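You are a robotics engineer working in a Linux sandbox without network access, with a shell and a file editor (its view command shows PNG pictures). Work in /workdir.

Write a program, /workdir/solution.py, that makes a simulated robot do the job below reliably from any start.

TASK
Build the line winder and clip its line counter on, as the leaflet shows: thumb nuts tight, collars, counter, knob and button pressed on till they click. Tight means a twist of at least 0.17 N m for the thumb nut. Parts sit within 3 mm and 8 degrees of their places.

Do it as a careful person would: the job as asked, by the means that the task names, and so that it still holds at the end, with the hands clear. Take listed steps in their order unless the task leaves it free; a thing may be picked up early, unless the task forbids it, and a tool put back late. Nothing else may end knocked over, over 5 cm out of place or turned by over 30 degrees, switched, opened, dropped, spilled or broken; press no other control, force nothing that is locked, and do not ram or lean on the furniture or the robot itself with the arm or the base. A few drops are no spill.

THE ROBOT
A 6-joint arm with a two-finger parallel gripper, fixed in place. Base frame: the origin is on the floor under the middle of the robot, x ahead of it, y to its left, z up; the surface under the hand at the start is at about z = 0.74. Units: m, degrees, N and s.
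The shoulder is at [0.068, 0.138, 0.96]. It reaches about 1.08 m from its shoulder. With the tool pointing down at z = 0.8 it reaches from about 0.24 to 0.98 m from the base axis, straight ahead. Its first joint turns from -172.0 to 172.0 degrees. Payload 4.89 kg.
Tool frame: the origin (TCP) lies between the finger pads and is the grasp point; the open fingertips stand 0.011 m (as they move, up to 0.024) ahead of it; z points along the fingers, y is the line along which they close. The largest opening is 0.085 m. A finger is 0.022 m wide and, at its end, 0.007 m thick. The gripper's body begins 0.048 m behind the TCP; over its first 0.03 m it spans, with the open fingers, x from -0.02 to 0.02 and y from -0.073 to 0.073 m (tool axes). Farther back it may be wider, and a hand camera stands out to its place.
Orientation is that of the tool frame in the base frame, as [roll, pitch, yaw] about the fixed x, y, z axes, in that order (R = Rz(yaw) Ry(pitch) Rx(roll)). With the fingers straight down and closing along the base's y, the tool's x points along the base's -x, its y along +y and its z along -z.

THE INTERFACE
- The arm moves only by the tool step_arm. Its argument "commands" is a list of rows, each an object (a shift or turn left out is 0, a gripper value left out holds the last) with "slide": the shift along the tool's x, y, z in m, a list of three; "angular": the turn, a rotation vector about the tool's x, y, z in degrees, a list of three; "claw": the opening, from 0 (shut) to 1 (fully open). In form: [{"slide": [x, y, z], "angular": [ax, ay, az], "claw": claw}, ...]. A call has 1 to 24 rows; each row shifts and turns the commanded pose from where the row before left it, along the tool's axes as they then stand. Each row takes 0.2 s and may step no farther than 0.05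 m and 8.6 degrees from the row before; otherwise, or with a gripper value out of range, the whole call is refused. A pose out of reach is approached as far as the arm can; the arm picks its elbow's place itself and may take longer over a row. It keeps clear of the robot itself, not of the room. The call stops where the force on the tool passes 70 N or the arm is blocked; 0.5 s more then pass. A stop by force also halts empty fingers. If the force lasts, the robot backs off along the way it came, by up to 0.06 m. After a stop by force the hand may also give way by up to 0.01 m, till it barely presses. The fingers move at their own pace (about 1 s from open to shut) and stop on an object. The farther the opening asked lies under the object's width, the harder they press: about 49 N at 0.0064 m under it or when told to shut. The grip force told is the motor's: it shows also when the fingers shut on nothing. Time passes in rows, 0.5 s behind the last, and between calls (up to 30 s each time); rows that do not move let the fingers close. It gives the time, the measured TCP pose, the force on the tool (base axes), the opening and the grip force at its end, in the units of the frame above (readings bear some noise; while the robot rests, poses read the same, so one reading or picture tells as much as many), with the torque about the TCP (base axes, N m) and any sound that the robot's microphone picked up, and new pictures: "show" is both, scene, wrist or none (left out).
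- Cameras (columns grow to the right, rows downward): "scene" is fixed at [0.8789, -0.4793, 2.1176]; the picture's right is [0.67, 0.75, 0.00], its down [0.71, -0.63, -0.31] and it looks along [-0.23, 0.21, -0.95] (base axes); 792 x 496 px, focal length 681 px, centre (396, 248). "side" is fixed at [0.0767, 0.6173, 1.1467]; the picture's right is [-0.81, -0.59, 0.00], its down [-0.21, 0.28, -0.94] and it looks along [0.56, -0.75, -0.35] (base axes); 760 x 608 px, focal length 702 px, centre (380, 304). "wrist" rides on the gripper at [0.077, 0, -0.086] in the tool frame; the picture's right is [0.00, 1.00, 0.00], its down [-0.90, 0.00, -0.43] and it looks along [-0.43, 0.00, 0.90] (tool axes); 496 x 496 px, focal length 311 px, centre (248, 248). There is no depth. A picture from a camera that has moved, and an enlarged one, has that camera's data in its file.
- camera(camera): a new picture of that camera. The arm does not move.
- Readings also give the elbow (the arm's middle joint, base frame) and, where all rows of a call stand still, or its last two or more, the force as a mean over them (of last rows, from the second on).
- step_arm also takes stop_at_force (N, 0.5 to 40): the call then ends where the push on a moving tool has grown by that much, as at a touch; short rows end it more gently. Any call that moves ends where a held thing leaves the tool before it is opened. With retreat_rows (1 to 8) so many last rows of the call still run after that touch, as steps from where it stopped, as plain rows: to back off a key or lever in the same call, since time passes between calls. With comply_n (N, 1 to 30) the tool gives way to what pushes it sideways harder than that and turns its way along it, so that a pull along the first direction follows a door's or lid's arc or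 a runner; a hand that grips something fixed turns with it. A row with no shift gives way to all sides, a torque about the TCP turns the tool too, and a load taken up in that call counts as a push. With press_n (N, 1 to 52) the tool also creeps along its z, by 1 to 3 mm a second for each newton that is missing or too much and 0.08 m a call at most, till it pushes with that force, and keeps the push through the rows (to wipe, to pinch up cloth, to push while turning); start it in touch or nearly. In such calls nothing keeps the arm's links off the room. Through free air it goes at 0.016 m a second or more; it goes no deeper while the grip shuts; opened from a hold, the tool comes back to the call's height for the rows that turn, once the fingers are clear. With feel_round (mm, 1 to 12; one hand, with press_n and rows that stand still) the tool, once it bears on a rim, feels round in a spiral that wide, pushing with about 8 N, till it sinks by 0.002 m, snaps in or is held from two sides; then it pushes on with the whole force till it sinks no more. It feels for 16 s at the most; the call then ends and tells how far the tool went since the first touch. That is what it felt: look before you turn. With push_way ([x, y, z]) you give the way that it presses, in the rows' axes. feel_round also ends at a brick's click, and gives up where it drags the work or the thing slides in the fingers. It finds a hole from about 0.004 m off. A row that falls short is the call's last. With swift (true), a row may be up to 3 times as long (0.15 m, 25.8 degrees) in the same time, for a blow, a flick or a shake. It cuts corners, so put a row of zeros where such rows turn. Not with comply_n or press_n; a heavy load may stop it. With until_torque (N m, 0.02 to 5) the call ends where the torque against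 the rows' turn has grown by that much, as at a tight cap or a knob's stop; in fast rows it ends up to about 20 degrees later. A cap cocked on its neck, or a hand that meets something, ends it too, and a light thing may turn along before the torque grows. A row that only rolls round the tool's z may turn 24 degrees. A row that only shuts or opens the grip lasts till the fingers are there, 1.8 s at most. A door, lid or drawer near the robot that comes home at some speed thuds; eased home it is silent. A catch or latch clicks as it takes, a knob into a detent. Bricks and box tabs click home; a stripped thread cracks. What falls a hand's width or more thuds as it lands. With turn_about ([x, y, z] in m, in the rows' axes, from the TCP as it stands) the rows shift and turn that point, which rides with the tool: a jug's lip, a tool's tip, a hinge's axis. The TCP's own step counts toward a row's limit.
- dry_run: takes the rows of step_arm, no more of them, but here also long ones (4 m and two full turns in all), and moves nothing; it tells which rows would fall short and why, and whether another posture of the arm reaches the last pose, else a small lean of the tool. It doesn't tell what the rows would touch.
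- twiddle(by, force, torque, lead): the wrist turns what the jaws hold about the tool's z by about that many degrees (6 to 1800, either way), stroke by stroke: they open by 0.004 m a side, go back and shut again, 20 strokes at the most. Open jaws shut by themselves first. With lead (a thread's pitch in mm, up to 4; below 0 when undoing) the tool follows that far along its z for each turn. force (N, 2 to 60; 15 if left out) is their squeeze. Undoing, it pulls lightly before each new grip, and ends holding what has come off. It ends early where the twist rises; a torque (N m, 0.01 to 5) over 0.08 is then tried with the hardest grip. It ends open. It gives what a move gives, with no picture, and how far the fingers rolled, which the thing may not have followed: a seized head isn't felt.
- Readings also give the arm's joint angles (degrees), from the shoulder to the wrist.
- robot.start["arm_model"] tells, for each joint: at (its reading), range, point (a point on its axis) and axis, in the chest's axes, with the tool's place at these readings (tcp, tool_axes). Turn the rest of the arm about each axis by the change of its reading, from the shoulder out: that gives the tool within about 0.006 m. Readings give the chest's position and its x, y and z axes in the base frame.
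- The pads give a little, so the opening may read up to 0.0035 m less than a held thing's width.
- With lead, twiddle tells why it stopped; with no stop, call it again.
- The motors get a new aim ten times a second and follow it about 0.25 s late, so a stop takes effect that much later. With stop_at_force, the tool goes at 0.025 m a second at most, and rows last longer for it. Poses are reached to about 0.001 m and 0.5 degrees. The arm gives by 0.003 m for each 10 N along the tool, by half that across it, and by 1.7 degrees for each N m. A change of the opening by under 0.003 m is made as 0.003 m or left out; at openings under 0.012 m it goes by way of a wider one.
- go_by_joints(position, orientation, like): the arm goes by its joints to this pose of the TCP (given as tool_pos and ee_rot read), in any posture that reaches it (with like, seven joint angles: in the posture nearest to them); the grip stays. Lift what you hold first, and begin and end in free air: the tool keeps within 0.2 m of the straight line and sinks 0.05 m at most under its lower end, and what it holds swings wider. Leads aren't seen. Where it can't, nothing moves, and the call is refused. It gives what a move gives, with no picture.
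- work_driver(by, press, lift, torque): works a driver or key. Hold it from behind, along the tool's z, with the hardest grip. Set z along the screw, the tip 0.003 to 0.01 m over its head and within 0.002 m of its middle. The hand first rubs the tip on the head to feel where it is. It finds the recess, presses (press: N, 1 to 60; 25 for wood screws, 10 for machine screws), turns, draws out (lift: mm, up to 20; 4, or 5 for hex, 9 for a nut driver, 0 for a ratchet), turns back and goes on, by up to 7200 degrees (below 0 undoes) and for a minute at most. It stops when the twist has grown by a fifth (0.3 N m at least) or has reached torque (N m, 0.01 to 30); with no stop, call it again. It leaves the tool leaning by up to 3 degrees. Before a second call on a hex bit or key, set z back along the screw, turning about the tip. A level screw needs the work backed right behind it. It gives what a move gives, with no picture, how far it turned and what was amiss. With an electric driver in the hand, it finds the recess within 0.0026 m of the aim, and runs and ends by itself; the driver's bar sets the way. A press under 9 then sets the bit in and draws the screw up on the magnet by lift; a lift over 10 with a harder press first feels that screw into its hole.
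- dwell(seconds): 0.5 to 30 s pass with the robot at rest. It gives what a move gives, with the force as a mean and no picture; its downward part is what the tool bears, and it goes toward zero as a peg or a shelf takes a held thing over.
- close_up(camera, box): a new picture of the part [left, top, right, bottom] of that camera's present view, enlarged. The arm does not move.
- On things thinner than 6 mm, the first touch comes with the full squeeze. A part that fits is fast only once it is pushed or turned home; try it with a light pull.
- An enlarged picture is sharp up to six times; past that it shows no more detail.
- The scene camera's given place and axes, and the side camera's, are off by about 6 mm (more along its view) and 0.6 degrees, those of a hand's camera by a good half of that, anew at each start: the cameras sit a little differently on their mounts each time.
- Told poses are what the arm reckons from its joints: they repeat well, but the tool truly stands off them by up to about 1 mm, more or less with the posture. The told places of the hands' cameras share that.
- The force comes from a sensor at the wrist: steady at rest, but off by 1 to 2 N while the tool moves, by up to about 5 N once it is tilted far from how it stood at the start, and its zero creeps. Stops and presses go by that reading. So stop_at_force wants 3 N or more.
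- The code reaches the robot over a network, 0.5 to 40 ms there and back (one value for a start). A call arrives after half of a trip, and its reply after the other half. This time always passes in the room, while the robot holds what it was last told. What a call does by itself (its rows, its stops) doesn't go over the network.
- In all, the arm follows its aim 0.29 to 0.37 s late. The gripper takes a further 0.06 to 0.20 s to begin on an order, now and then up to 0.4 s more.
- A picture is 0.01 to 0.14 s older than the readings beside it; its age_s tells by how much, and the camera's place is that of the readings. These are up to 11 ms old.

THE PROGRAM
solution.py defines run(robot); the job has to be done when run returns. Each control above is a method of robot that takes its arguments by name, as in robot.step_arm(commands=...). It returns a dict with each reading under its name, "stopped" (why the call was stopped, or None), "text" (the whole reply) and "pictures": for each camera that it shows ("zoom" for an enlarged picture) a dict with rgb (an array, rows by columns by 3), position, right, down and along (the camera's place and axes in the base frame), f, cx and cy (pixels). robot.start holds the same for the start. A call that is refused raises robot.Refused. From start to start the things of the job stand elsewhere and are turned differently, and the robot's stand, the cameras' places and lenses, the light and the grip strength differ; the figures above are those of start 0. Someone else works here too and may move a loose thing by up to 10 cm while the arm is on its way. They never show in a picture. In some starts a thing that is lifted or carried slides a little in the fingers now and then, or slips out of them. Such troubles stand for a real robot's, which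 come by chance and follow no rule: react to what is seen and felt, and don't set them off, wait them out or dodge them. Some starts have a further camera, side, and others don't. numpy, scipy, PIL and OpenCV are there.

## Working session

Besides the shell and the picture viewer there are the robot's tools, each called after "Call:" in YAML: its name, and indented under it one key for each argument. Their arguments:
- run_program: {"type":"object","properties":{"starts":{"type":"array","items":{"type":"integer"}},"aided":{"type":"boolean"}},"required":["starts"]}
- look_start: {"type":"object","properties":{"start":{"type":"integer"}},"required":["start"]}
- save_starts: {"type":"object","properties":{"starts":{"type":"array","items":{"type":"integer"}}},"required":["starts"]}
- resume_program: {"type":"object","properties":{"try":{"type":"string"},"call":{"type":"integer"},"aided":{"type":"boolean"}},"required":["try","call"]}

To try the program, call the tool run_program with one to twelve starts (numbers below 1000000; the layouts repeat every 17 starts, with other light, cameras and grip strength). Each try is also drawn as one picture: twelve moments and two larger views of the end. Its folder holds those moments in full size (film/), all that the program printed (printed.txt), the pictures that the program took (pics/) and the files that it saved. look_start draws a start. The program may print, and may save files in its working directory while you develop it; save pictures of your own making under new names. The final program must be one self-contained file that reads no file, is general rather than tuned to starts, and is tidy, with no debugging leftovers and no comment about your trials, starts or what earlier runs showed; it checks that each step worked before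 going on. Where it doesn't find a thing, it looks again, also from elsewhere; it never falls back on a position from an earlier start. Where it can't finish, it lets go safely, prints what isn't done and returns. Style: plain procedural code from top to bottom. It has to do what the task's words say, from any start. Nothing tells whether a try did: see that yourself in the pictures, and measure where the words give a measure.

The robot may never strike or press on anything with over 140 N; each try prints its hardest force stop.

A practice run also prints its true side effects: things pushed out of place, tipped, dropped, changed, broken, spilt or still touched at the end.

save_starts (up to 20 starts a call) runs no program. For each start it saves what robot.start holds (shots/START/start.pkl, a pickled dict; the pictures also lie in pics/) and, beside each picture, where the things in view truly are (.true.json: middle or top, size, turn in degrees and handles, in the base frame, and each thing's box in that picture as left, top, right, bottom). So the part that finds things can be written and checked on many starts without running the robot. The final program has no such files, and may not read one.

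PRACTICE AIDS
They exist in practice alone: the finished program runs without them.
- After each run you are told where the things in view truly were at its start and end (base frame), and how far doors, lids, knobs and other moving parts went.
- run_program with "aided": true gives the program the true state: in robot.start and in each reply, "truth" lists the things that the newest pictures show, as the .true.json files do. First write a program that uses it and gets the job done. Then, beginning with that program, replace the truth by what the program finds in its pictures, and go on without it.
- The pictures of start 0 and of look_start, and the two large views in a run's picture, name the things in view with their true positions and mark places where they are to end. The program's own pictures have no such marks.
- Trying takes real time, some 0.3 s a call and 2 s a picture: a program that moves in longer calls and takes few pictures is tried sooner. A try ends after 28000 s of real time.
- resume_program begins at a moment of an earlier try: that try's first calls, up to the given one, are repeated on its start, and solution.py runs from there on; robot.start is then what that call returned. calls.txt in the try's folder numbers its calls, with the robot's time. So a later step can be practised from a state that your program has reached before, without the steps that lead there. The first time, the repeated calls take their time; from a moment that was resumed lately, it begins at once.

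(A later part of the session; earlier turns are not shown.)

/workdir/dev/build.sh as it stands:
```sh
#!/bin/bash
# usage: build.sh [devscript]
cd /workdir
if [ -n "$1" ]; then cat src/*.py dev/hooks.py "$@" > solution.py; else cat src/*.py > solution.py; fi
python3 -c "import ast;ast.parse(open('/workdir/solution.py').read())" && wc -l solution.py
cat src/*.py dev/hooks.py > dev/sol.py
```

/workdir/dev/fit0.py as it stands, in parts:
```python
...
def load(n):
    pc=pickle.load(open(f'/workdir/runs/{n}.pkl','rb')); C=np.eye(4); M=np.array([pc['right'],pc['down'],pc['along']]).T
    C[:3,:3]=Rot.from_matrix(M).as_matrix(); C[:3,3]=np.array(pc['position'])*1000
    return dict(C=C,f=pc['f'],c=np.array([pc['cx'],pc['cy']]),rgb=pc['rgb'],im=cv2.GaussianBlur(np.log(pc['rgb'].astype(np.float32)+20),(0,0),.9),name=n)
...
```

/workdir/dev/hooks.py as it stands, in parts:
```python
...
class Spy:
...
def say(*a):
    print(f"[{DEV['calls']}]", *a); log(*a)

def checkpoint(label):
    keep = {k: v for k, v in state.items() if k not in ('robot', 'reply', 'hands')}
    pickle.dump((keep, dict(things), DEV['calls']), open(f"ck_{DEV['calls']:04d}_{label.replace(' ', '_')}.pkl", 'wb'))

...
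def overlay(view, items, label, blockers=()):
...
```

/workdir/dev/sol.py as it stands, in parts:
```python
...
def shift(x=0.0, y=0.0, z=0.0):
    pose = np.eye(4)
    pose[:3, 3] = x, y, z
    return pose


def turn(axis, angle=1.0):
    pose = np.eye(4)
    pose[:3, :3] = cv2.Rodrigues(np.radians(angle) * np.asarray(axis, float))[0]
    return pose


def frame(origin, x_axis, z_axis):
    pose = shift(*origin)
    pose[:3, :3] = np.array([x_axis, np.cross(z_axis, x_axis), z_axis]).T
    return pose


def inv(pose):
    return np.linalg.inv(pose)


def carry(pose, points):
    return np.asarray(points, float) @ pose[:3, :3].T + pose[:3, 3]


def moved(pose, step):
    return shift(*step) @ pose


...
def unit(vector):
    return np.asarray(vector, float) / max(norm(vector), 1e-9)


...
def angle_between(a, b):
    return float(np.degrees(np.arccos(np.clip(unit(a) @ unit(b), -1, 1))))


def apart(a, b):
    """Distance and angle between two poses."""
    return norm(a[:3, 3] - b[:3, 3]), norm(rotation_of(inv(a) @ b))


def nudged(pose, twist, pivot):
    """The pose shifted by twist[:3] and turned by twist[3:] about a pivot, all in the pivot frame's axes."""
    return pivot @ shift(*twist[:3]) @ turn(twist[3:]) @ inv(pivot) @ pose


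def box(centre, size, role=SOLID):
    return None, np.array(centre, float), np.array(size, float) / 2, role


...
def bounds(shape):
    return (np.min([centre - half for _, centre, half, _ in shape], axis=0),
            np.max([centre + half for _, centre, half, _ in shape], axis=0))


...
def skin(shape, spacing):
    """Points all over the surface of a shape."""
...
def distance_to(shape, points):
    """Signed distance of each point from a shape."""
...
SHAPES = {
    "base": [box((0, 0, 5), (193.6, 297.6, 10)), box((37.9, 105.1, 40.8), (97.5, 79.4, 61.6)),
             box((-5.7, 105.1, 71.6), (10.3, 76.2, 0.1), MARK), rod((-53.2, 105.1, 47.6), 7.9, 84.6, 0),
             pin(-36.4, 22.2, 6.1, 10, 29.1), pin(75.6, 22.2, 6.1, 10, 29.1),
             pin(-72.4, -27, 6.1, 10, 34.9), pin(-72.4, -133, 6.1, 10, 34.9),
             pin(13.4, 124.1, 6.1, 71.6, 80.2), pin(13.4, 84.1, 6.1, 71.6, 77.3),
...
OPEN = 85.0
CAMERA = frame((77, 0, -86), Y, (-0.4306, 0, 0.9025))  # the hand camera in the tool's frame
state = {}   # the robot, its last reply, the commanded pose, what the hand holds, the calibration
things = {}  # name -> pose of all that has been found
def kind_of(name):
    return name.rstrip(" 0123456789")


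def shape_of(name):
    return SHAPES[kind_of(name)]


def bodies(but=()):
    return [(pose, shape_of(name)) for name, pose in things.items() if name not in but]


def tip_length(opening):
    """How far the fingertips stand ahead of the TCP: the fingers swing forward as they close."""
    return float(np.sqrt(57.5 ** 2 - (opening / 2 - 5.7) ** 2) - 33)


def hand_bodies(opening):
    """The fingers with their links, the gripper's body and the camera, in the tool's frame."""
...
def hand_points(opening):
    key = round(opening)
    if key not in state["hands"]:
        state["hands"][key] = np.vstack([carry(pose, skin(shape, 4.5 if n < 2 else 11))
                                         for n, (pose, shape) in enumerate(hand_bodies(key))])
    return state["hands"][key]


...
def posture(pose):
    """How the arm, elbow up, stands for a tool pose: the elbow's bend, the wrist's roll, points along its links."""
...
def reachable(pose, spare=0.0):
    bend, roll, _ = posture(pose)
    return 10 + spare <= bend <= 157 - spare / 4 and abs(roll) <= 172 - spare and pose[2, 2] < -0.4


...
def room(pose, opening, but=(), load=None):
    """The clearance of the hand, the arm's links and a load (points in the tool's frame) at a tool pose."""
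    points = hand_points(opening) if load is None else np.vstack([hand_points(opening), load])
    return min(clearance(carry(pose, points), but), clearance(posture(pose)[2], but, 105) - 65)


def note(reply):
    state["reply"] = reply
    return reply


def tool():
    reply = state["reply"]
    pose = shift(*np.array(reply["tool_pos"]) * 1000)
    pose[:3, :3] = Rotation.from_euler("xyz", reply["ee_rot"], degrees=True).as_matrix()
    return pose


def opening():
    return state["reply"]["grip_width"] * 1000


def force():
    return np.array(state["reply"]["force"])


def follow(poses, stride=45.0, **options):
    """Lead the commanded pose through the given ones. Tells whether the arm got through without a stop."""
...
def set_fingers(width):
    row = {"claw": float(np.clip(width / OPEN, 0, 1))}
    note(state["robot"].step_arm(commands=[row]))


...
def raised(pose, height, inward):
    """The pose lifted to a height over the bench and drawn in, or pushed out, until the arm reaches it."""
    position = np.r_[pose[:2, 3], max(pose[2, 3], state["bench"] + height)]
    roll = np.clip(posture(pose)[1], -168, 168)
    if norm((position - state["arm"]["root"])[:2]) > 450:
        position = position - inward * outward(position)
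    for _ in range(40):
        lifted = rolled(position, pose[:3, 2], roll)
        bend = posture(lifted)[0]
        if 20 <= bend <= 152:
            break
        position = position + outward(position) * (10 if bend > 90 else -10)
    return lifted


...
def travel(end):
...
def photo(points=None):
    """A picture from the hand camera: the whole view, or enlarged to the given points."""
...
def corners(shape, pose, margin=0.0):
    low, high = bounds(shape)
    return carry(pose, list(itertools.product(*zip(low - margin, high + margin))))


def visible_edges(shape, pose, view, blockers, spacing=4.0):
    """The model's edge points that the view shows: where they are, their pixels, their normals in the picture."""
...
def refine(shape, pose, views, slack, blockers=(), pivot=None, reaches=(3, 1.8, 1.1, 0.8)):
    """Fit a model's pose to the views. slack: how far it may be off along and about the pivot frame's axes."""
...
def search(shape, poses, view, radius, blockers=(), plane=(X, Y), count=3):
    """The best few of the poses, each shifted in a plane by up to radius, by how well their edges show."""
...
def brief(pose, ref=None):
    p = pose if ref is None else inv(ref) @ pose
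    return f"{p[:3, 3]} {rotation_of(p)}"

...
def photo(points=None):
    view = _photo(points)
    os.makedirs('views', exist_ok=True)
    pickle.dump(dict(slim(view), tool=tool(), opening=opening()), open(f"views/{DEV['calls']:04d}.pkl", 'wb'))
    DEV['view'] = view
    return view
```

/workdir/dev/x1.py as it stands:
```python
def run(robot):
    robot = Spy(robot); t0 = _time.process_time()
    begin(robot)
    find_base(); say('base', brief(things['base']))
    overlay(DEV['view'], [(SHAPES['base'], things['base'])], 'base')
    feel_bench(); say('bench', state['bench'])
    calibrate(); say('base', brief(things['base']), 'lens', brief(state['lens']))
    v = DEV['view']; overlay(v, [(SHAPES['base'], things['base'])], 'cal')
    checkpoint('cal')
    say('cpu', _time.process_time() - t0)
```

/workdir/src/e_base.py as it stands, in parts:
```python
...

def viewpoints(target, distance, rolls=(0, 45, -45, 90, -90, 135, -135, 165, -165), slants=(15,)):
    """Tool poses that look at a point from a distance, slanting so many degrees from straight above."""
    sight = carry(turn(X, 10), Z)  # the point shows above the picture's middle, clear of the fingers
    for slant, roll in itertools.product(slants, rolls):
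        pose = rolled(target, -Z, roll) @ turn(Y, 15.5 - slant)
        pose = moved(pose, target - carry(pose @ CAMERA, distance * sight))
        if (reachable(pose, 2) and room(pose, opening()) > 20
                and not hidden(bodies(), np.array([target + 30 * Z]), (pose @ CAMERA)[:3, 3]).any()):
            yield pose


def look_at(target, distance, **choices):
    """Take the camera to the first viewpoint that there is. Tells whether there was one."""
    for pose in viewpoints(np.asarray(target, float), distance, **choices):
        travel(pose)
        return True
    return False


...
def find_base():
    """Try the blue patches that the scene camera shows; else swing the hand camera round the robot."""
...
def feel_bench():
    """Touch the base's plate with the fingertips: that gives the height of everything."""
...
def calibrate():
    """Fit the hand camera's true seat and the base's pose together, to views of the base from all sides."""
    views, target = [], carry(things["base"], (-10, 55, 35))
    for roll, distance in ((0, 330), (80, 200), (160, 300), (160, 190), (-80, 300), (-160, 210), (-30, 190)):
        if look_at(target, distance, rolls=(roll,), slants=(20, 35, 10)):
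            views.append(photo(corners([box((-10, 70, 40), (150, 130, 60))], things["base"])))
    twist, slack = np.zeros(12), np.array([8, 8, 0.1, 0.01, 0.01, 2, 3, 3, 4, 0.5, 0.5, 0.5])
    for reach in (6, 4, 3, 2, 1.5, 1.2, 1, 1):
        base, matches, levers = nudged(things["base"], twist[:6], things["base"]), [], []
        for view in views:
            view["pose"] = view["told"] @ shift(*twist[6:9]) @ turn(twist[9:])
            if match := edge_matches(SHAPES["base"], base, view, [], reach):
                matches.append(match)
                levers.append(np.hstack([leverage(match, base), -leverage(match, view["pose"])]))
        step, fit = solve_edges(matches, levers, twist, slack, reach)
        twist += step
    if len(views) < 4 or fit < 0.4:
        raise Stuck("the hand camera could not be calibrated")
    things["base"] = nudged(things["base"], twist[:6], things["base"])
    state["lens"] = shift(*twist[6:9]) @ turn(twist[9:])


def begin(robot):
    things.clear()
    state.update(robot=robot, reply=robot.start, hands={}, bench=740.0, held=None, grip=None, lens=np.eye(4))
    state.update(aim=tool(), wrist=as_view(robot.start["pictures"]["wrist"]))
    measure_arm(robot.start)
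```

View /workdir/m0.png

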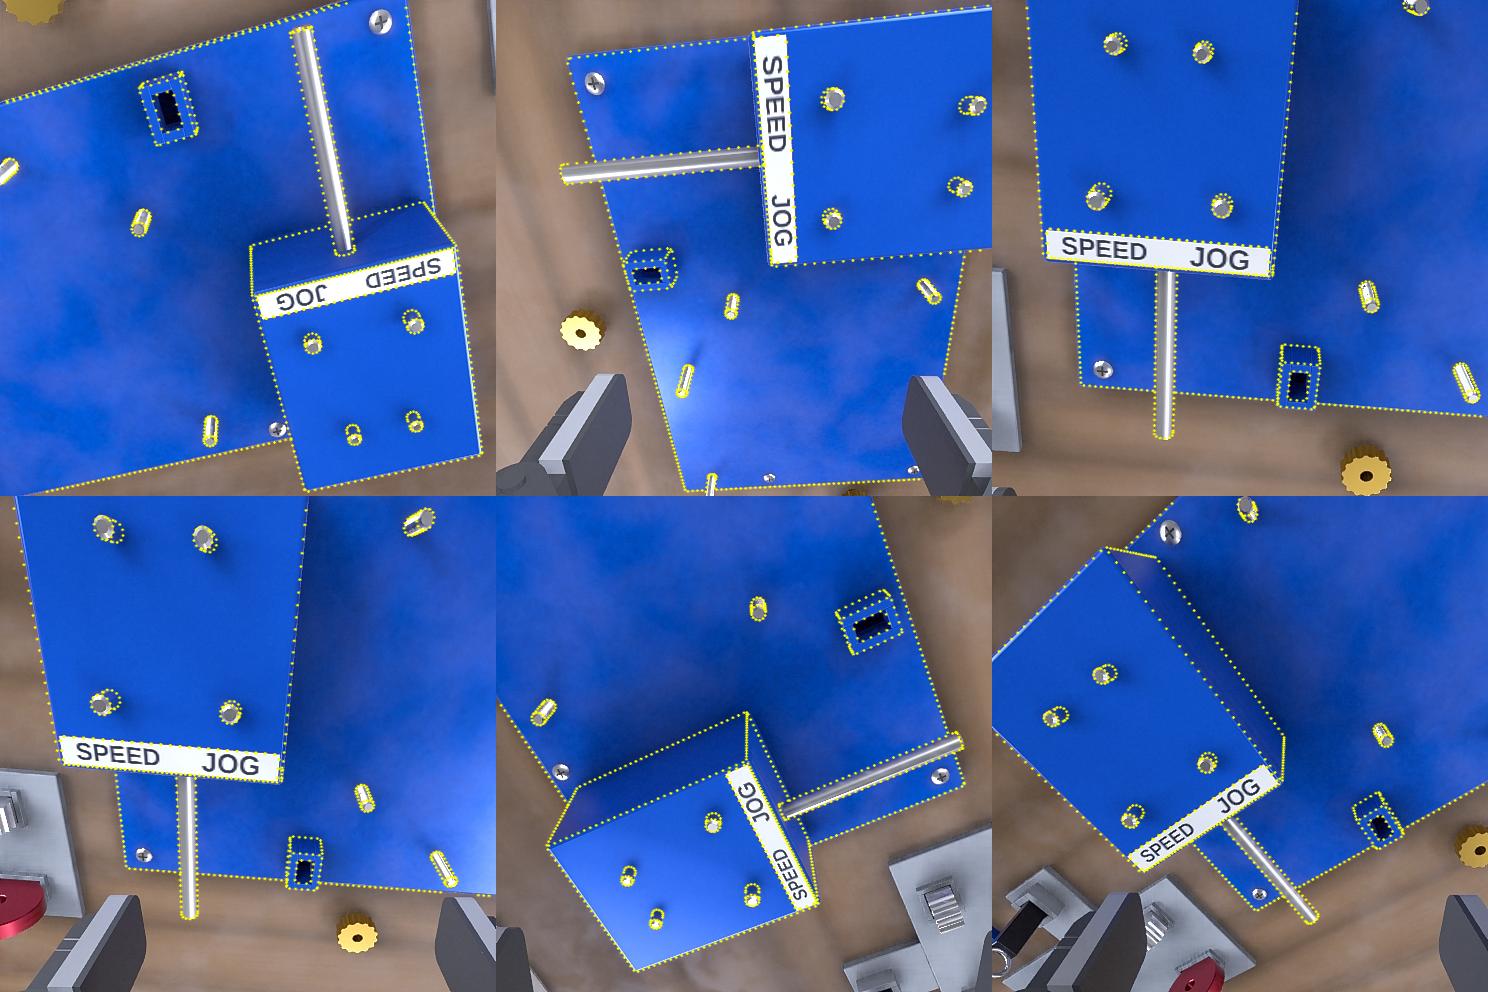

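```bash
cd /workdir; python3 - <<'EOF'
import re
p='src/e_base.py'; s=open(p).read()
old=s[s.index('    views, target = [], carry'):s.index('        base, matches, levers = nudged')]
new='''    views = []
    for x, y, roll, distance, slant in ((-10, 0, 0, 340, 15), (10, 95, 40, 200, 35), (-45, -65, 85, 220, 20),
                                        (0, 90, 160, 200, 20), (-20, -40, 160, 300, 35), (0, 95, -80, 260, 15),
                                        (-40, -60, -160, 240, 20), (-20, 60, -120, 190, 30)):
        target = carry(things["base"], (x, y, 45 if y > 0 else 10))
        if look_at(target, distance, rolls=(roll,), slants=(slant, 25, 10)):
            views.append(photo(corners([box((0, 0, 0), (140, 140, 20))], shift(*target))))
    twist, slack = np.zeros(12), np.array([10, 10, 0.1, 0.01, 0.01, 2, 4, 4, 4, 0.5, 0.5, 0.5])
    for reach in (24, 18, 14, 10, 8, 6, 4, 3, 2, 1.5, 1.2, 1):
'''
s=s.replace(old,new).replace("135, -135, 165, -165","135, -135, 163, -163")
open(p,'w').write(s)
p='src/c_arm.py'; s=open(p).read()
s=s.replace("abs(roll) <= 172 - spare","abs(roll) <= 166 - spare").replace("-168, 168","-165, 165")
s+='''def settle(goal):
    """Bring the measured pose onto the goal by correcting the commanded one."""
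    follow([goal @ inv(tool()) @ state["aim"]] if apart(tool(), state["aim"])[0] < 1.5 else [goal], stride=20)
    for _ in range(4):
        off, askew = apart(tool(), goal)
        if off < 0.2 and askew < 0.15:
            return
        follow([goal @ inv(tool()) @ state["aim"]])


'''
open(p,'w').write(s)
EOF
cat > src/g_grip.py <<'EOF'
# ---------------------------------------------------------------- gripping

# Where the pads may pinch a part: the middle between them, the axis they close along, the width there,
# and how far past that middle the fingertips should reach.
PINCHES = {
    "axle upright": [((0, 0, 48), X, 31.7, 10)],
    "thumb nut": [((0, 0, 10), X, 23.6, 6)],
    "brake hub": [((0, 0, 0), X, 43.7, 8)],
    "felt washer": [((0, 0, 0), X, 35.4, 8)],
    "braid spool": [((0, 0, 0), X, 74, 12)],
    "brass spacer": [((0, 0, 0), X, 19.7, 5)],
    "axle collar": [((0, 0, 0), X, 26.8, 7)],
    "drive disc": [((0, 0, 0), X, 45.5, 8)],
    "take-up spool": [((0, 0, 0), X, 21.9, 9)],
    "shaft collar": [((0, 0, 0), X, 22.8, 6)],
    "counter rail": [((0, 0, 8), X, 21.7, 6)],
    "counter shoe": [((0, 0, 6.5), Y, 41.7, 4.5)],
    "line counter": [((5, 0, 33), Y, 35.6, 10), ((0, 0, 33), X, 46, 10)],
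    "tool block": [((0, 0, 8), X, 23.7, 6), ((0, 0, 8), Y, 37.7, 6)],
    "line guide": [((0, 0, 42), Y, 7.9, 8)],
    "speed knob": [((0, 0, 8), X, 21.2, 5)],
    "jog button": [((0, 0, 6.5), X, 16.3, 4)],
}
RINGS = ("brake hub", "felt washer", "braid spool", "brass spacer", "axle collar", "drive disc", "take-up spool",
         "shaft collar")
ROUND = ("thumb nut", "speed knob", "jog button")


def alike(name):
    """The turns that leave a part looking the same."""
    if name in RINGS:
        return [turn(Z, half) @ turn(Y, angle) for half in (0, 180) for angle in range(0, 360, 15)]
    if kind_of(name) in ROUND:
        return [turn(Z, angle) for angle in range(0, 360, 15)]
    return [np.eye(4), turn(Z, 180)] if name in ("tool block", "line guide") else [np.eye(4)]


def grips(name):
    """Ways to hold a part, the plainest first: (its pose in the tool's frame, its width)."""
    ways = []
    for rank, (middle, closing, width, depth) in enumerate(PINCHES[kind_of(name)]):
        thin = name in RINGS and bounds(shape_of(name))[1][1] < 11
        for tilt, side, less, aside in itertools.product(range(-165, 181, 15), (1, -1), (0, 1.5, 3, 5), (0, 4, 7.5, -4, -7.5)):
            pointing = carry(turn(closing, tilt), -Z)
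            if name in RINGS and (side < 0 or abs(tilt) > 90) or depth - less < 2:
                continue
            hand = frame(middle, np.cross(side * closing, pointing), pointing)
            hand = hand @ shift(aside, 0, depth - less - tip_length(width))
            cost = 20 * rank + abs(tilt) / 2 + less + abs(aside + 4 * thin) / 2
            ways.append((cost, inv(hand), width))
    return [way[1:] for way in sorted(ways, key=lambda way: way[0])]


def gap_for(width):
    return min(OPEN, width + 9)


def stances(name, pose, grip):
    """The tool poses within reach that have the part at a pose, the most upright and least rolled first."""
    tools = [pose @ same @ inv(grip) for same in alike(name)]
    tools = [pose for pose in tools if pose[2, 2] < -0.6 and reachable(pose, 2)]
    return sorted(tools, key=lambda pose: angle_between(pose[:3, 2], -Z) + abs(posture(pose)[1]) / 40)


def fits(name, pose, width, back):
    """Whether the hand has room at a tool pose, shut and open, and can draw back from there by the given steps."""
    return (min(room(pose, width, (name,)), room(pose, gap_for(width), (name,))) > 1.2
            and all(reachable(moved(pose, step)) and room(moved(pose, step), gap_for(width), (name,)) > 1.2 for step in back))


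def holdable(name, grip, width):
    """Whether nothing but the pads touches the part."""
    points = carry(inv(grip), hand_points(width))
    return distance_to(shape_of(name), points).min() > -0.8


def pick_pose(name, grip, width):
    for pose in stances(name, things[name], grip):
        if fits(name, pose, width, (-25 * pose[:3, 2], -60 * pose[:3, 2], 30 * Z)):
            return pose
    return None


def seat_pose(name, seat, way, run_in, grip, width):
    for pose in stances(name, seat, grip):
        back = (-way * run_in / 2, -way * (run_in + 10), 25 * Z)
        if (name not in RINGS or pose[:3, 0] @ way > 0) and fits(name, pose, width, back):
            return pose
    return None


def plan_grip(name, seat, way, run_in):
    """The plainest grip that suits the part both where it lies and at its seat."""
    for grip, width in grips(name):
        if (pick := pick_pose(name, grip, width)) is not None and holdable(name, grip, width):
            if (place := seat_pose(name, seat, way, run_in, grip, width)) is not None:
                return grip, width, pick, place
    return None


EOF
cat > dev/x2.py <<'EOF'
def start0():
    b = state['bench']
    def up(x, y, yaw=0, z=0): return shift(x, y, b + z) @ turn(Z, yaw)
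    things.update({
        'axle upright': up(634.1, 261.3, -5), 'thumb nut 1': up(642, -301), 'thumb nut 2': up(365, 154), 'thumb nut 3': up(447, -79),
        'thumb nut 4': up(460, -307), 'speed knob': up(543, -298), 'jog button': up(365.5, -81), 'counter rail': up(440.4, -479, -40),
        'counter shoe': up(840.9, -400.4, 115), 'tool block': up(609.7, 110.4, 0),
        'line counter': up(353.4, -239, 211.2, 13.4) @ turn(X, -82.7),
        'axle rack': up(627.25, -469.5), 'braid spool': up(630.1, -422.2, 0, 49.7), 'brake hub': up(654.2, -496.1, 0, 27.5),
        'felt washer': up(654.2, -544.1, 0, 23.6), 'brass spacer': up(586.2, -493.1, 0, 15.5), 'axle collar': up(586.3, -543.1, 0, 18.8),
        'shaft rack': up(480.45, 187), 'drive disc': up(456.5, 135.1, -90, 28.5), 'take-up spool': up(486.2, 228, -90, 32.9),
        'shaft collar': up(508.1, 134.8, -90, 17.3), 'line guide': up(561.4, 182.05, 0, 6),
        'leaflet': up(731.5, -62, -1.5) @ turn(Y, 29)})
EOF
cat > dev/o4.py <<'EOF'
import sys; sys.path.insert(0,'/workdir/dev')
from sol import *
exec(open('/workdir/dev/x2.py').read())
st=pickle.load(open('/workdir/shots/0/start.pkl','rb'))
class R: start=st
begin(R); things['base']=B=shift(573,-80,740); start0()
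S=[('axle upright',(19.6,22.2,10),0,-Z,19),('thumb nut 1',(-36.4,22.2,18),0,-Z,11),('thumb nut 2',(75.6,22.2,18),0,-Z,11),
('brake hub',(19.6,10.2,67.9),0,Y,113),('felt washer',(19.6,.2,67.9),0,Y,101),('braid spool',(19.6,-30.8,67.9),0,Y,93),('brass spacer',(19.6,-66.8,67.9),0,Y,39),('axle collar',(19.6,-82.8,67.9),0,Y,21),
('drive disc',(-16,105.1,47.6),-90,X,85),('take-up spool',(-48,105.1,47.6),-90,X,75),('shaft collar',(-82,105.1,47.6),-90,X,21),
('counter rail',(-72.4,-80,10),0,-Z,25),('thumb nut 3',(-72.4,-27,24),0,-Z,11),('thumb nut 4',(-72.4,-133,24),0,-Z,11),('counter shoe',(-72.4,-80,24),0,-Z,9),
('line counter',(-72.4,-80,36),0,-Z,10),('tool block',(59.4,105.1,71.7),0,-Z,8),('line guide',(-78.4,48.2,10),0,-Z,18),('speed knob',(13.4,124.1,71.7),0,-Z,9),('jog button',(13.4,84.1,71.7),0,-Z,6)]
for n,p,yaw,way,run in S:
    t=_time.time(); seat=B@shift(*p)@turn(Z,yaw)
    r=plan_grip(n,seat,way,run)
    if r is None: print(n,'NONE',round(_time.time()-t,1))
    else:
        g,w,pk,pl=r; print(n,'grip',brief(inv(g)),w,'pick',pk[:3,2],round(posture(pk)[1]),'place',pl[:3,2],pl[:3,0],round(posture(pl)[1]),round(_time.time()-t,1))
    things[n]=seat
EOF
dev/build.sh dev/x1.py; python3 dev/o4.py
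```

```text
958 solution.pyTraceback (most recent call last):
  File "/workdir/dev/o4.py", line 13, in <module>
    t=_time.time(); seat=B@shift(*p)@turn(Z,yaw)
      ^^^^^
NameError: name '_time' is not defined
```

```bash
cd /workdir; sed -i 's/^from sol import \*/from sol import *\nimport time as _time/' dev/o4.py; python3 dev/o4.py
```

```text
axle upright grip [ 0.   0.  61.6] [127.28 127.28   0.  ] 31.7 pick [ 0.  0. -1.] 107 place [ 0.  0. -1.] [0. 1. 0.] 69 0.1
thumb nut 1 grip [ 0.    0.   28.18] [127.28 127.28   0.  ] 23.6 pick [ 0.  0. -1.] 6 place [ 0.  0. -1.] [-0.87  0.5   0.  ] 7 0.1
thumb nut 2 grip [ 0.    0.   28.18] [127.28 127.28   0.  ] 23.6 pick [ 0.  0. -1.] 4 place [ 0.  0. -1.] [-0.71  0.71  0.  ] 26 0.1
brake hub grip [ 0.   -4.   14.19] [127.28 127.28   0.  ] 43.7 pick [ 0.  0. -1.] 40 place [ 0.  0. -1.] [0. 1. 0.] 68 0.1
felt washer NONE 9.5
braid spool grip [0.   0.   3.23] [127.28 127.28   0.  ] 74 pick [ 0.  0. -1.] 43 place [ 0.  0. -1.] [0. 1. 0.] 64 0.1
brass spacer NONE 7.4
axle collar grip [ 0.   -4.   16.98] [127.28 127.28   0.  ] 26.8 pick [ 0.  0. -1.] 34 place [ 0.  0. -1.] [0. 1. 0.] 59 0.1
drive disc grip [ 0.   -7.5  18.91] [127.28 127.28   0.  ] 45.5 pick [ 0.  0. -1.] 0 place [-0.    0.26 -0.97] [1. 0. 0.] 159 0.7
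take-up spool grip [ 0.    0.   15.26] [127.28 127.28   0.  ] 21.9 pick [ 0.  0. -1.] 12 place [-0.    0.26 -0.97] [1. 0. 0.] 158 0.1
shaft collar grip [ 0.   -7.5  18.22] [127.28 127.28   0.  ] 22.8 pick [ 0.  0. -1.] 0 place [-0.    0.26 -0.97] [1. 0. 0.] 155 0.2
counter rail grip [ 0.    0.   26.27] [127.28 127.28   0.  ] 21.7 pick [ 0.  0. -1.] 66 place [ 0.  0. -1.] [0. 1. 0.] 53 0.1
thumb nut 3 grip [ 0.    0.   28.18] [127.28 127.28   0.  ] 23.6 pick [ 0.  0. -1.] -1 place [ 0.  0. -1.] [-0.87  0.5   0.  ] -1 0.1
thumb nut 4 grip [ 0.    0.   28.18] [127.28 127.28   0.  ] 23.6 pick [ 0.  0. -1.] 7 place [ 0.  0. -1.] [-0.71  0.71  0.  ] 3 0.1
counter shoe grip [-0.    0.   24.47] [  0. 180.   0.] 41.7 pick [ 0.  0. -1.] -151 place [ 0.  0. -1.] [-1.  0.  0.] -37 0.1
line counter grip [-0.   -5.92 43.25] [-110.4   110.4    29.58] 46 pick [-0.41  0.68 -0.61] 0 place [ 0.    0.5  -0.87] [ 0.   -0.87 -0.5 ] -142 0.2
tool block grip [ 0.    0.   26.17] [127.28 127.28   0.  ] 23.7 pick [ 0.  0. -1.] 88 place [ 0.  0. -1.] [0. 1. 0.] 79 0.1
line guide grip [-0.    0.   58.47] [  0. 180.   0.] 7.9 pick [ 0.  0. -1.] 5 place [ 0.  0. -1.] [-1.  0.  0.] -22 0.1
speed knob grip [ 0.    0.   27.29] [127.28 127.28   0.  ] 21.2 pick [ 0.  0. -1.] 0 place [ 0.  0. -1.] [-0.97  0.26  0.  ] 5 0.1
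jog button grip [ 0.    0.   26.95] [127.28 127.28   0.  ] 16.3 pick [ 0.  0. -1.] 5 place [ 0.  0. -1.] [-0.97  0.26  0.  ] 1 0.1
```

```bash
cd /workdir; python3 - <<'EOF'
p='src/g_grip.py'; s=open(p).read()
s=s.replace('''        thin = name in RINGS and bounds(shape_of(name))[1][1] < 11
''','').replace("abs(aside + 4 * thin) / 2","abs(aside) / 2").replace("(0, 4, 7.5, -4, -7.5)","(0, 4, -4)")
old=s[s.index('def seat_pose'):s.index('def plan_grip')]
new='''def seat_pose(name, seat, way, run_in, grip, width):
    """A tool pose that has the part at its seat. With a ring the hand may have to stop short of it."""
    for short in (0, 3, 6, 9, 12) if name in RINGS else (0,):
        for pose in stances(name, seat, grip):
            back = (-way * run_in / 2, -way * (run_in + 10), 25 * Z)
            if fits(name, moved(pose, -way * short), width, back):
                return pose, short
    return None


'''
s=s.replace(old,new).replace("return grip, width, pick, place","return (grip, width, pick) + place")
open(p,'w').write(s)
EOF
sed -i 's/g,w,pk,pl=r; print(n,/g,w,pk,pl,sh=r; print(n,sh,/' dev/o4.py
cat > src/h_mount.py <<'EOF'
# ---------------------------------------------------------------- mounting

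# part, what it goes on, its seat there, the way it goes on, how far from the first touch to the seat
STEPS = [
    ("axle upright", "base", shift(19.6, 22.2, 10), -Z, 19),
    ("thumb nut 1", "base", shift(-36.4, 22.2, 17.9), -Z, 11),
    ("thumb nut 2", "base", shift(75.6, 22.2, 17.9), -Z, 11),
    ("brake hub", "axle upright", shift(0, -11.8, 57.9), Y, 112.5),
    ("felt washer", "axle upright", shift(0, -21.8, 57.9), Y, 100.7),
    ("braid spool", "axle upright", shift(0, -52.8, 57.9), Y, 92.6),
    ("brass spacer", "axle upright", shift(0, -88.8, 57.9), Y, 38.5),
    ("axle collar", "axle upright", shift(0, -104.8, 57.9), Y, 20.6),
    ("drive disc", "base", shift(-16, 105.1, 47.6) @ turn(Z, -90), X, 84.4),
    ("take-up spool", "base", shift(-48, 105.1, 47.6) @ turn(Z, -90), X, 74.4),
    ("shaft collar", "base", shift(-82, 105.1, 47.6) @ turn(Z, -90), X, 20.5),
    ("counter rail", "base", shift(-72.4, -80, 10), -Z, 25),
    ("thumb nut 3", "base", shift(-72.4, -27, 23.8), -Z, 11),
    ("thumb nut 4", "base", shift(-72.4, -133, 23.8), -Z, 11),
    ("counter shoe", "counter rail", shift(0, 0, 13.7), -Z, 8.7),
    ("line counter", "counter shoe", shift(0, 0, 11.8), -Z, 9.6),
    ("tool block", "base", shift(59.4, 105.1, 71.7), -Z, 7.8),
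    ("line guide", "base", shift(-78.4, 48.2, 10), -Z, 17.4),
    ("speed knob", "base", shift(13.4, 124.1, 71.7), -Z, 8.5),
    ("jog button", "base", shift(13.4, 84.1, 71.7), -Z, 5.7),
]
FLAT = (3, 3, 0.15, 0.1, 0.1, 4)


def locate(name, radius, turns=(0,)):
    """Look at where a part should lie and note where it does. Tells whether it is there."""
    shape, pose = shape_of(name), things[name]
    view = photo(corners(shape, pose, radius + 2))
    others, middle = bodies((name,)), carry(pose, np.mean(bounds(shape), axis=0))
    guesses = [nudged(pose, (0, 0, 0, 0, 0, angle), shift(*middle)) for angle in turns]
    found = [refine(shape, guess, [view], FLAT, others) for guess in search(shape, guesses, view, radius, others)]
    pose, fit = max(found, key=lambda one: one[1], default=(pose, 0))
    report("locate", name, view, shape, pose, fit, others, things[name])
    if fit > 0.45:
        things[name] = pose
    return fit > 0.45


def take(name, grip, width, pick):
    """Pick a part up. Tells whether it is in the hand."""
    set_fingers(gap_for(width))
    travel(pick @ shift(0, 0, -45))
    expected = things[name]
    if not locate(name, 6, (-6, -3, 0, 3, 6) if kind_of(name) not in ROUND else (0,)):
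        return False
    pick = things[name] @ inv(expected) @ pick
    follow([pick @ shift(0, 0, -25)])
    if not follow([pick @ shift(0, 0, -1)], stride=5, stop_at_force=7):
        follow([pick @ shift(0, 0, -45)])
        return False
    settle(pick)
    set_fingers(0)
    say("gripped", name, opening(), width, force(), state["reply"]["grasp_force"])
    if not -4 < opening() - width < 2:
        set_fingers(gap_for(width))
        follow([pick @ shift(0, 0, -45)])
        return False
    state["held"], state["grip"] = name, inv(tool()) @ pick @ grip
    state["grip"][1, 3] = grip[1, 3]
    follow([moved(pick, 30 * Z)], stride=15)
    return True


def look_in_hand():
    name = state["held"]
    shape, pose = shape_of(name), tool() @ state["grip"]
    view = photo(corners(shape, pose, 3))
    pivot = tool() @ shift(0, 0, tip_length(opening()) - 6)
    found, fit = refine(shape, pose, [view], (0.8, 0.3, 0.4, 0.2, 2, 0.3), (), pivot)
    report("in hand", name, view, shape, found, fit, [], pose, pivot)
    state["grip"] = inv(tool()) @ found


def mouth(name, seat, way, run_in):
    """A box round the place where the part first meets what it goes on."""
    low, high = bounds(shape_of(name))
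    if name in RINGS:
        return [box((0, 0, 0), (24, 44, 12))], moved(seat, way * (high[1] - run_in + 14))
    return [box((0, 0, run_in / 2), (min(high[0] - low[0], 20) if name != "axle upright" else 130, high[1] - low[1], run_in))], seat


def sight_host(name, host, seat, way, run_in, entry):
    """Stand where what the part goes on shows best, and see where that is from this posture of the arm."""
    shape, region = shape_of(host), mouth(name, seat, way, run_in)
    others = bodies((name, host))
    load = carry(state["grip"], skin(shape_of(name), 6))
    best = -1, entry
    for aside, up, back in itertools.product((0, -15, -30, -45, 30), (4, 20, 45), (0, 12) if name in RINGS else (0,)):
        pose = moved(entry, aside * unit(entry[:3, 0] * (1, 1, 0)) + up * Z - back * way)
        if reachable(pose) and room(pose, opening(), (name,), load) > 5:
            view = dict(state["wrist"], pose=pose @ CAMERA, f=state["wrist"]["f"],
                        hand=[(pose @ part, body) for part, body in hand_bodies(opening())[:-1]])
            points = visible_edges(shape, things[host], view, others + [(pose @ state["grip"], shape_of(name))], 1.5)[0]
            shown = (distance_to(region[0], carry(inv(region[1]), points)) < 2).sum()
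            best = max(best, (shown * (1 - (abs(aside) + up + back) / 300), pose), key=lambda one: one[0])
    travel(best[1])
    look_in_hand()
    view = photo(corners(*region, 10))
    others.append((tool() @ state["grip"], shape_of(name)))
    pivot = frame(region[1][:3, 3], things[host][:3, 0], things[host][:3, 2])
    found, fit = refine(shape, things[host], [view], (0.8, 0.8, 0.3, 0.05, 0.05, 0.25), others, pivot)
    report("host", name, view, shape, found, fit, others, things[host], pivot)
    return found @ inv(things[host])


def upright_as(pose, seat, name):
    """The seat turned, as far as the part's symmetry allows, to lie nearest to a pose."""
    if name in RINGS or kind_of(name) in ROUND:
        axis = seat[:3, 1 if name in RINGS else 2]
        own = pose[:3, 1 if name in RINGS else 2]
        axis = axis * np.sign(axis @ own)
        return shift(*seat[:3, 3]) @ turn(unit(np.cross(own, axis)), angle_between(own, axis)) @ shift(*-pose[:3, 3]) @ pose
    return min((seat @ same for same in alike(name)), key=lambda one: apart(one, pose)[1])


def gone(goal, way):
    """How far the tool still is from the goal along the way."""
    return (goal[:3, 3] - tool()[:3, 3]) @ way


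def put_on(name, host, seat, way, run_in, place, short):
    change = sight_host(name, host, seat, way, run_in, moved(place, -way * (run_in + 4)))
    goal = upright_as(tool() @ state["grip"], change @ seat, name) @ inv(state["grip"])
    entry = moved(goal, -way * (run_in + 2.5))
    follow([moved(entry, Z * max(0, (tool()[2, 3] - entry[2, 3])) - way * 3), moved(entry, -way * 3)], stride=20)
    settle(entry)
    say("entry", brief(tool(), entry), force())
    free = follow([moved(state["aim"], way * (run_in + 4 - short))], stride=5, stop_at_force=8)
    say("pushed", free, "left", gone(goal, way), brief(tool(), goal), force())
    return goal


EOF
cat >> dev/hooks.py <<'EOF'

def report(what, name, view, shape, pose, fit, others, before, pivot=None):
    pivot = shift(*before[:3, 3]) if pivot is None else pivot
    d = inv(pivot) @ pose @ inv(before) @ pivot
    say(what, name, 'fit %.2f' % fit, brief(d))
    overlay(view, [(shape, pose)], f"{what} {name}: {fit:.2f}", others)
EOF
cat > dev/x3.py <<'EOF'
def run(robot):
    robot = Spy(robot); t0 = _time.process_time()
    begin(robot)
    find_base(); feel_bench(); calibrate(); say('base', brief(things['base']), 'lens', brief(state['lens']))
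    start0()
    checkpoint('cal')
    for name, host, seat, way, run_in in STEPS[:2]:
        seat, way = things[host] @ seat, things[host][:3, :3] @ way
        grip, width, pick, place, short = plan_grip(name, seat, way, run_in)
        if not take(name, grip, width, pick): say('not taken'); return
        goal = put_on(name, host, seat, way, run_in, place, short)
        checkpoint('on ' + name)
        if name == 'thumb nut 1': break
        things[name] = tool() @ state['grip']; state['held'] = None
        set_fingers(gap_for(width)); follow([moved(state['aim'], 50 * Z)])
        locate(name, 3)
    r = note(robot.twiddle(by=720, force=20, torque=0.2, lead=1.0)); say(r['text'])
    state['aim'] = tool(); say(gone(goal, way))
    set_fingers(45); follow([moved(state['aim'], 30 * Z)]); photo(corners(SHAPES['thumb nut'], seat, 10))
EOF
dev/build.sh dev/x2.py dev/x3.py; python3 dev/o4.py | cut -c1-150
```

```text
1123 solution.py
axle upright 0 grip [ 0.   0.  61.6] [127.28 127.28   0.  ] 31.7 pick [ 0.  0. -1.] 107 place [ 0.  0. -1.] [0. 1. 0.] 69 0.1
thumb nut 1 0 grip [ 0.    0.   28.18] [127.28 127.28   0.  ] 23.6 pick [ 0.  0. -1.] 6 place [ 0.  0. -1.] [-0.87  0.5   0.  ] 7 0.1
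thumb nut 2 0 grip [ 0.    0.   28.18] [127.28 127.28   0.  ] 23.6 pick [ 0.  0. -1.] 4 place [ 0.  0. -1.] [-0.71  0.71  0.  ] 26 0.1
brake hub 0 grip [ 0.    0.   14.19] [127.28 127.28   0.  ] 43.7 pick [ 0.  0. -1.] 40 place [ 0.  0. -1.] [0. 1. 0.] 68 0.1
felt washer 9 grip [ 0.    0.   15.23] [127.28 127.28   0.  ] 35.4 pick [ 0.  0. -1.] 38 place [ 0.  0. -1.] [0. 1. 0.] 67 0.4
braid spool 0 grip [0.   0.   3.23] [127.28 127.28   0.  ] 74 pick [ 0.  0. -1.] 43 place [ 0.  0. -1.] [0. 1. 0.] 64 0.1
brass spacer 12 grip [ 0.    0.   19.35] [127.28 127.28   0.  ] 19.7 pick [ 0.  0. -1.] 36 place [ 0.  0. -1.] [0. 1. 0.] 61 0.5
axle collar 0 grip [ 0.    0.   16.98] [127.28 127.28   0.  ] 26.8 pick [ 0.  0. -1.] 34 place [ 0.  0. -1.] [0. 1. 0.] 59 0.1
drive disc 9 grip [ 0.    0.   13.91] [127.28 127.28   0.  ] 45.5 pick [ 0.  0. -1.] 0 place [ 0.  0. -1.] [-1.  0.  0.] -13 0.3
take-up spool 0 grip [ 0.    0.   15.26] [127.28 127.28   0.  ] 21.9 pick [ 0.  0. -1.] 12 place [ 0.  0. -1.] [-1.  0.  0.] -14 0.1
shaft collar 6 grip [ 0.    0.   18.22] [127.28 127.28   0.  ] 22.8 pick [ 0.  0. -1.] 0 place [ 0.  0. -1.] [-1.  0.  0.] -15 0.2
counter rail 0 grip [ 0.    0.   26.27] [127.28 127.28   0.  ] 21.7 pick [ 0.  0. -1.] 66 place [ 0.  0. -1.] [0. 1. 0.] 53 0.1
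thumb nut 3 0 grip [ 0.    0.   28.18] [127.28 127.28   0.  ] 23.6 pick [ 0.  0. -1.] -1 place [ 0.  0. -1.] [-0.87  0.5   0.  ] -1 0.1
thumb nut 4 0 grip [ 0.    0.   28.18] [127.28 127.28   0.  ] 23.6 pick [ 0.  0. -1.] 7 place [ 0.  0. -1.] [-0.71  0.71  0.  ] 3 0.1
counter shoe 0 grip [-0.    0.   24.47] [  0. 180.   0.] 41.7 pick [ 0.  0. -1.] -151 place [ 0.  0. -1.] [-1.  0.  0.] -37 0.1
line counter 0 grip [-0.   -5.92 43.25] [-110.4   110.4    29.58] 46 pick [-0.41  0.68 -0.61] 0 place [ 0.    0.5  -0.87] [ 0.   -0.87 -0.5 ] -142 0.1
tool block 0 grip [ 0.    0.   26.17] [127.28 127.28   0.  ] 23.7 pick [ 0.  0. -1.] 88 place [ 0.  0. -1.] [0. 1. 0.] 79 0.1
line guide 0 grip [-0.    0.   58.47] [  0. 180.   0.] 7.9 pick [ 0.  0. -1.] 5 place [ 0.  0. -1.] [-1.  0.  0.] -22 0.1
speed knob 0 grip [ 0.    0.   27.29] [127.28 127.28   0.  ] 21.2 pick [ 0.  0. -1.] 0 place [ 0.  0. -1.] [-0.97  0.26  0.  ] 5 0.1
jog button 0 grip [ 0.    0.   26.95] [127.28 127.28   0.  ] 16.3 pick [ 0.  0. -1.] 5 place [ 0.  0. -1.] [-0.97  0.26  0.  ] 1 0.1
```

Call:
run_program:
  starts: [0]

```text
start 0: the program ran to its end; ended at 162 s after 76 calls; force stops 0; side effects: none; picture: runs/008_start0/film.png
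truly, at the start (base frame, m): axle upright middle [0.629, 0.211, 0.777], turned 85.0 degrees; brake hub middle [0.654, -0.496, 0.768], turned 0.0 degrees; felt washer middle [0.654, -0.544, 0.764], turned 0.0 degrees; braid spool middle [0.63, -0.422, 0.79], turned 0.0 degrees; brass spacer middle [0.586, -0.493, 0.756], turned 0.0 degrees; drive disc middle [0.456, 0.135, 0.769], turned -90.0 degrees; empty take-up spool middle [0.486, 0.228, 0.773], turned -90.0 degrees; counter rail middle [0.44, -0.479, 0.752], turned -130.0 degrees; counter shoe middle [0.844, -0.407, 0.751], turned 25.0 degrees; line guide middle [0.562, 0.182, 0.779], turned -90.0 degrees; tool block middle [0.609, 0.11, 0.747], turned -90.0 degrees; axle collar middle [0.586, -0.543, 0.759], turned 0.0 degrees; shaft collar middle [0.508, 0.135, 0.757], turned -90.0 degrees; clip-on line counter middle [0.367, -0.263, 0.758], turned 121.0 degrees; thumb nut middle [0.365, 0.154, 0.747], turned -165.0 degrees; thumb nut middle [0.642, -0.301, 0.747], turned -132.0 degrees
truly, at the end (base frame, m): axle upright middle [0.593, -0.108, 0.787], turned 90.0 degrees; brake hub middle [0.654, -0.496, 0.768], turned 0.0 degrees; felt washer middle [0.654, -0.544, 0.764], turned 0.0 degrees; braid spool middle [0.63, -0.422, 0.79], turned 0.0 degrees; brass spacer middle [0.586, -0.493, 0.756], turned 0.0 degrees; drive disc middle [0.456, 0.135, 0.769], turned -90.0 degrees; empty take-up spool middle [0.486, 0.228, 0.773], turned -90.0 degrees; counter rail middle [0.44, -0.479, 0.752], turned -130.0 degrees; counter shoe middle [0.844, -0.407, 0.751], turned 25.0 degrees; line guide middle [0.562, 0.182, 0.779], turned -90.0 degrees; tool block middle [0.609, 0.11, 0.747], turned -90.0 degrees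; axle collar middle [0.586, -0.543, 0.759], turned 0.0 degrees; shaft collar middle [0.508, 0.135, 0.757], turned -90.0 degrees; clip-on line counter middle [0.367, -0.263, 0.758], turned 121.0 degrees; thumb nut middle [0.365, 0.154, 0.747], turned -165.0 degrees; thumb nut middle [0.536, -0.058, 0.77], turned -160.0 degrees
[24] base [572.88 -80.26 740.09] [-0.01 -0.   -0.05] lens [-0.33  1.2  -3.7 ] [-0.21  0.23 -0.05]
[28] locate axle upright fit 0.73 [-0.09  0.18 -0.18] [-0.01 -0.04 -0.27]
[36] gripped axle upright 32.0 31.7 [-0.2 -0.4 -0.1] 48.5
[39] in hand axle upright fit 0.65 [ 1.17 -0.07  0.28] [-0.04 -0.51 -0.16]
[40] host axle upright fit 0.89 [-0.26  0.38 -0.48] [-0.04 -0.02  0.05]
[46] entry [ 0.47 -0.64  0.68] [-0.25 -0.16 -0.39] [ 0.  -0.8 -2.8]
[47] pushed False left 0.4197311163896634 [ 0.38 -0.14 -0.42] [-0.25 -0.16 -0.39] [-0.1 -0.5 -1.9]
[50] locate axle upright fit 0.69 [-0.37 -0.39 -0.08] [-0.   -0.    0.03]
[53] locate thumb nut 1 fit 0.67 [-0.67  0.4  -0.02] [ 0.    0.01 -0.  ]
[61] gripped thumb nut 1 24.0 23.6 [ 0.1 -0.2  0.3] 48.8
[64] in hand thumb nut 1 fit 0.70 [-0.19  0.04 -0.1 ] [0.01 0.   0.  ]
[65] host thumb nut 1 fit 0.97 [-0.7   0.02 -0.03] [-0. -0. -0.]
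[71] entry [-0.02  0.09  0.2 ] [ 0.01  0.12 -0.4 ] [ 0.2 -0.1 -0.5]
[72] pushed False left 6.005476101557522 [ 0.13  0.18 -6.  ] [ 0.01  0.12 -0.4 ] [ 0.6 -0.2  1.8]
[73] time: 159.7
tool_pos: [0.5346, -0.0589, 0.7988]
ee_rot: [179.0, -0.4, 100.1]
force: [-9.2, -1.6, 10.3]
mean force: [-7.8, -0.88, 7.49]
ft_torque: [-0.02, -0.54, -0.03]
grip_width: 0.0563
grasp_force: 0.0
joint angles: [-23.8, 18.5, 0.0, 127.2, 146.2, 89.1, 56.1]
elbow: [0.1859, -0.048, 1.3631]
chest position: [-0.0004, 0.0001, 0.9602]
chest axes: [[1.0, 0.0, 0.0004], [0.0, 1.0, 0.0], [-0.0004, 0.0, 1.0]]
fingers rolled: 391.0
strokes: 7
[73] 13.5053599087943
```

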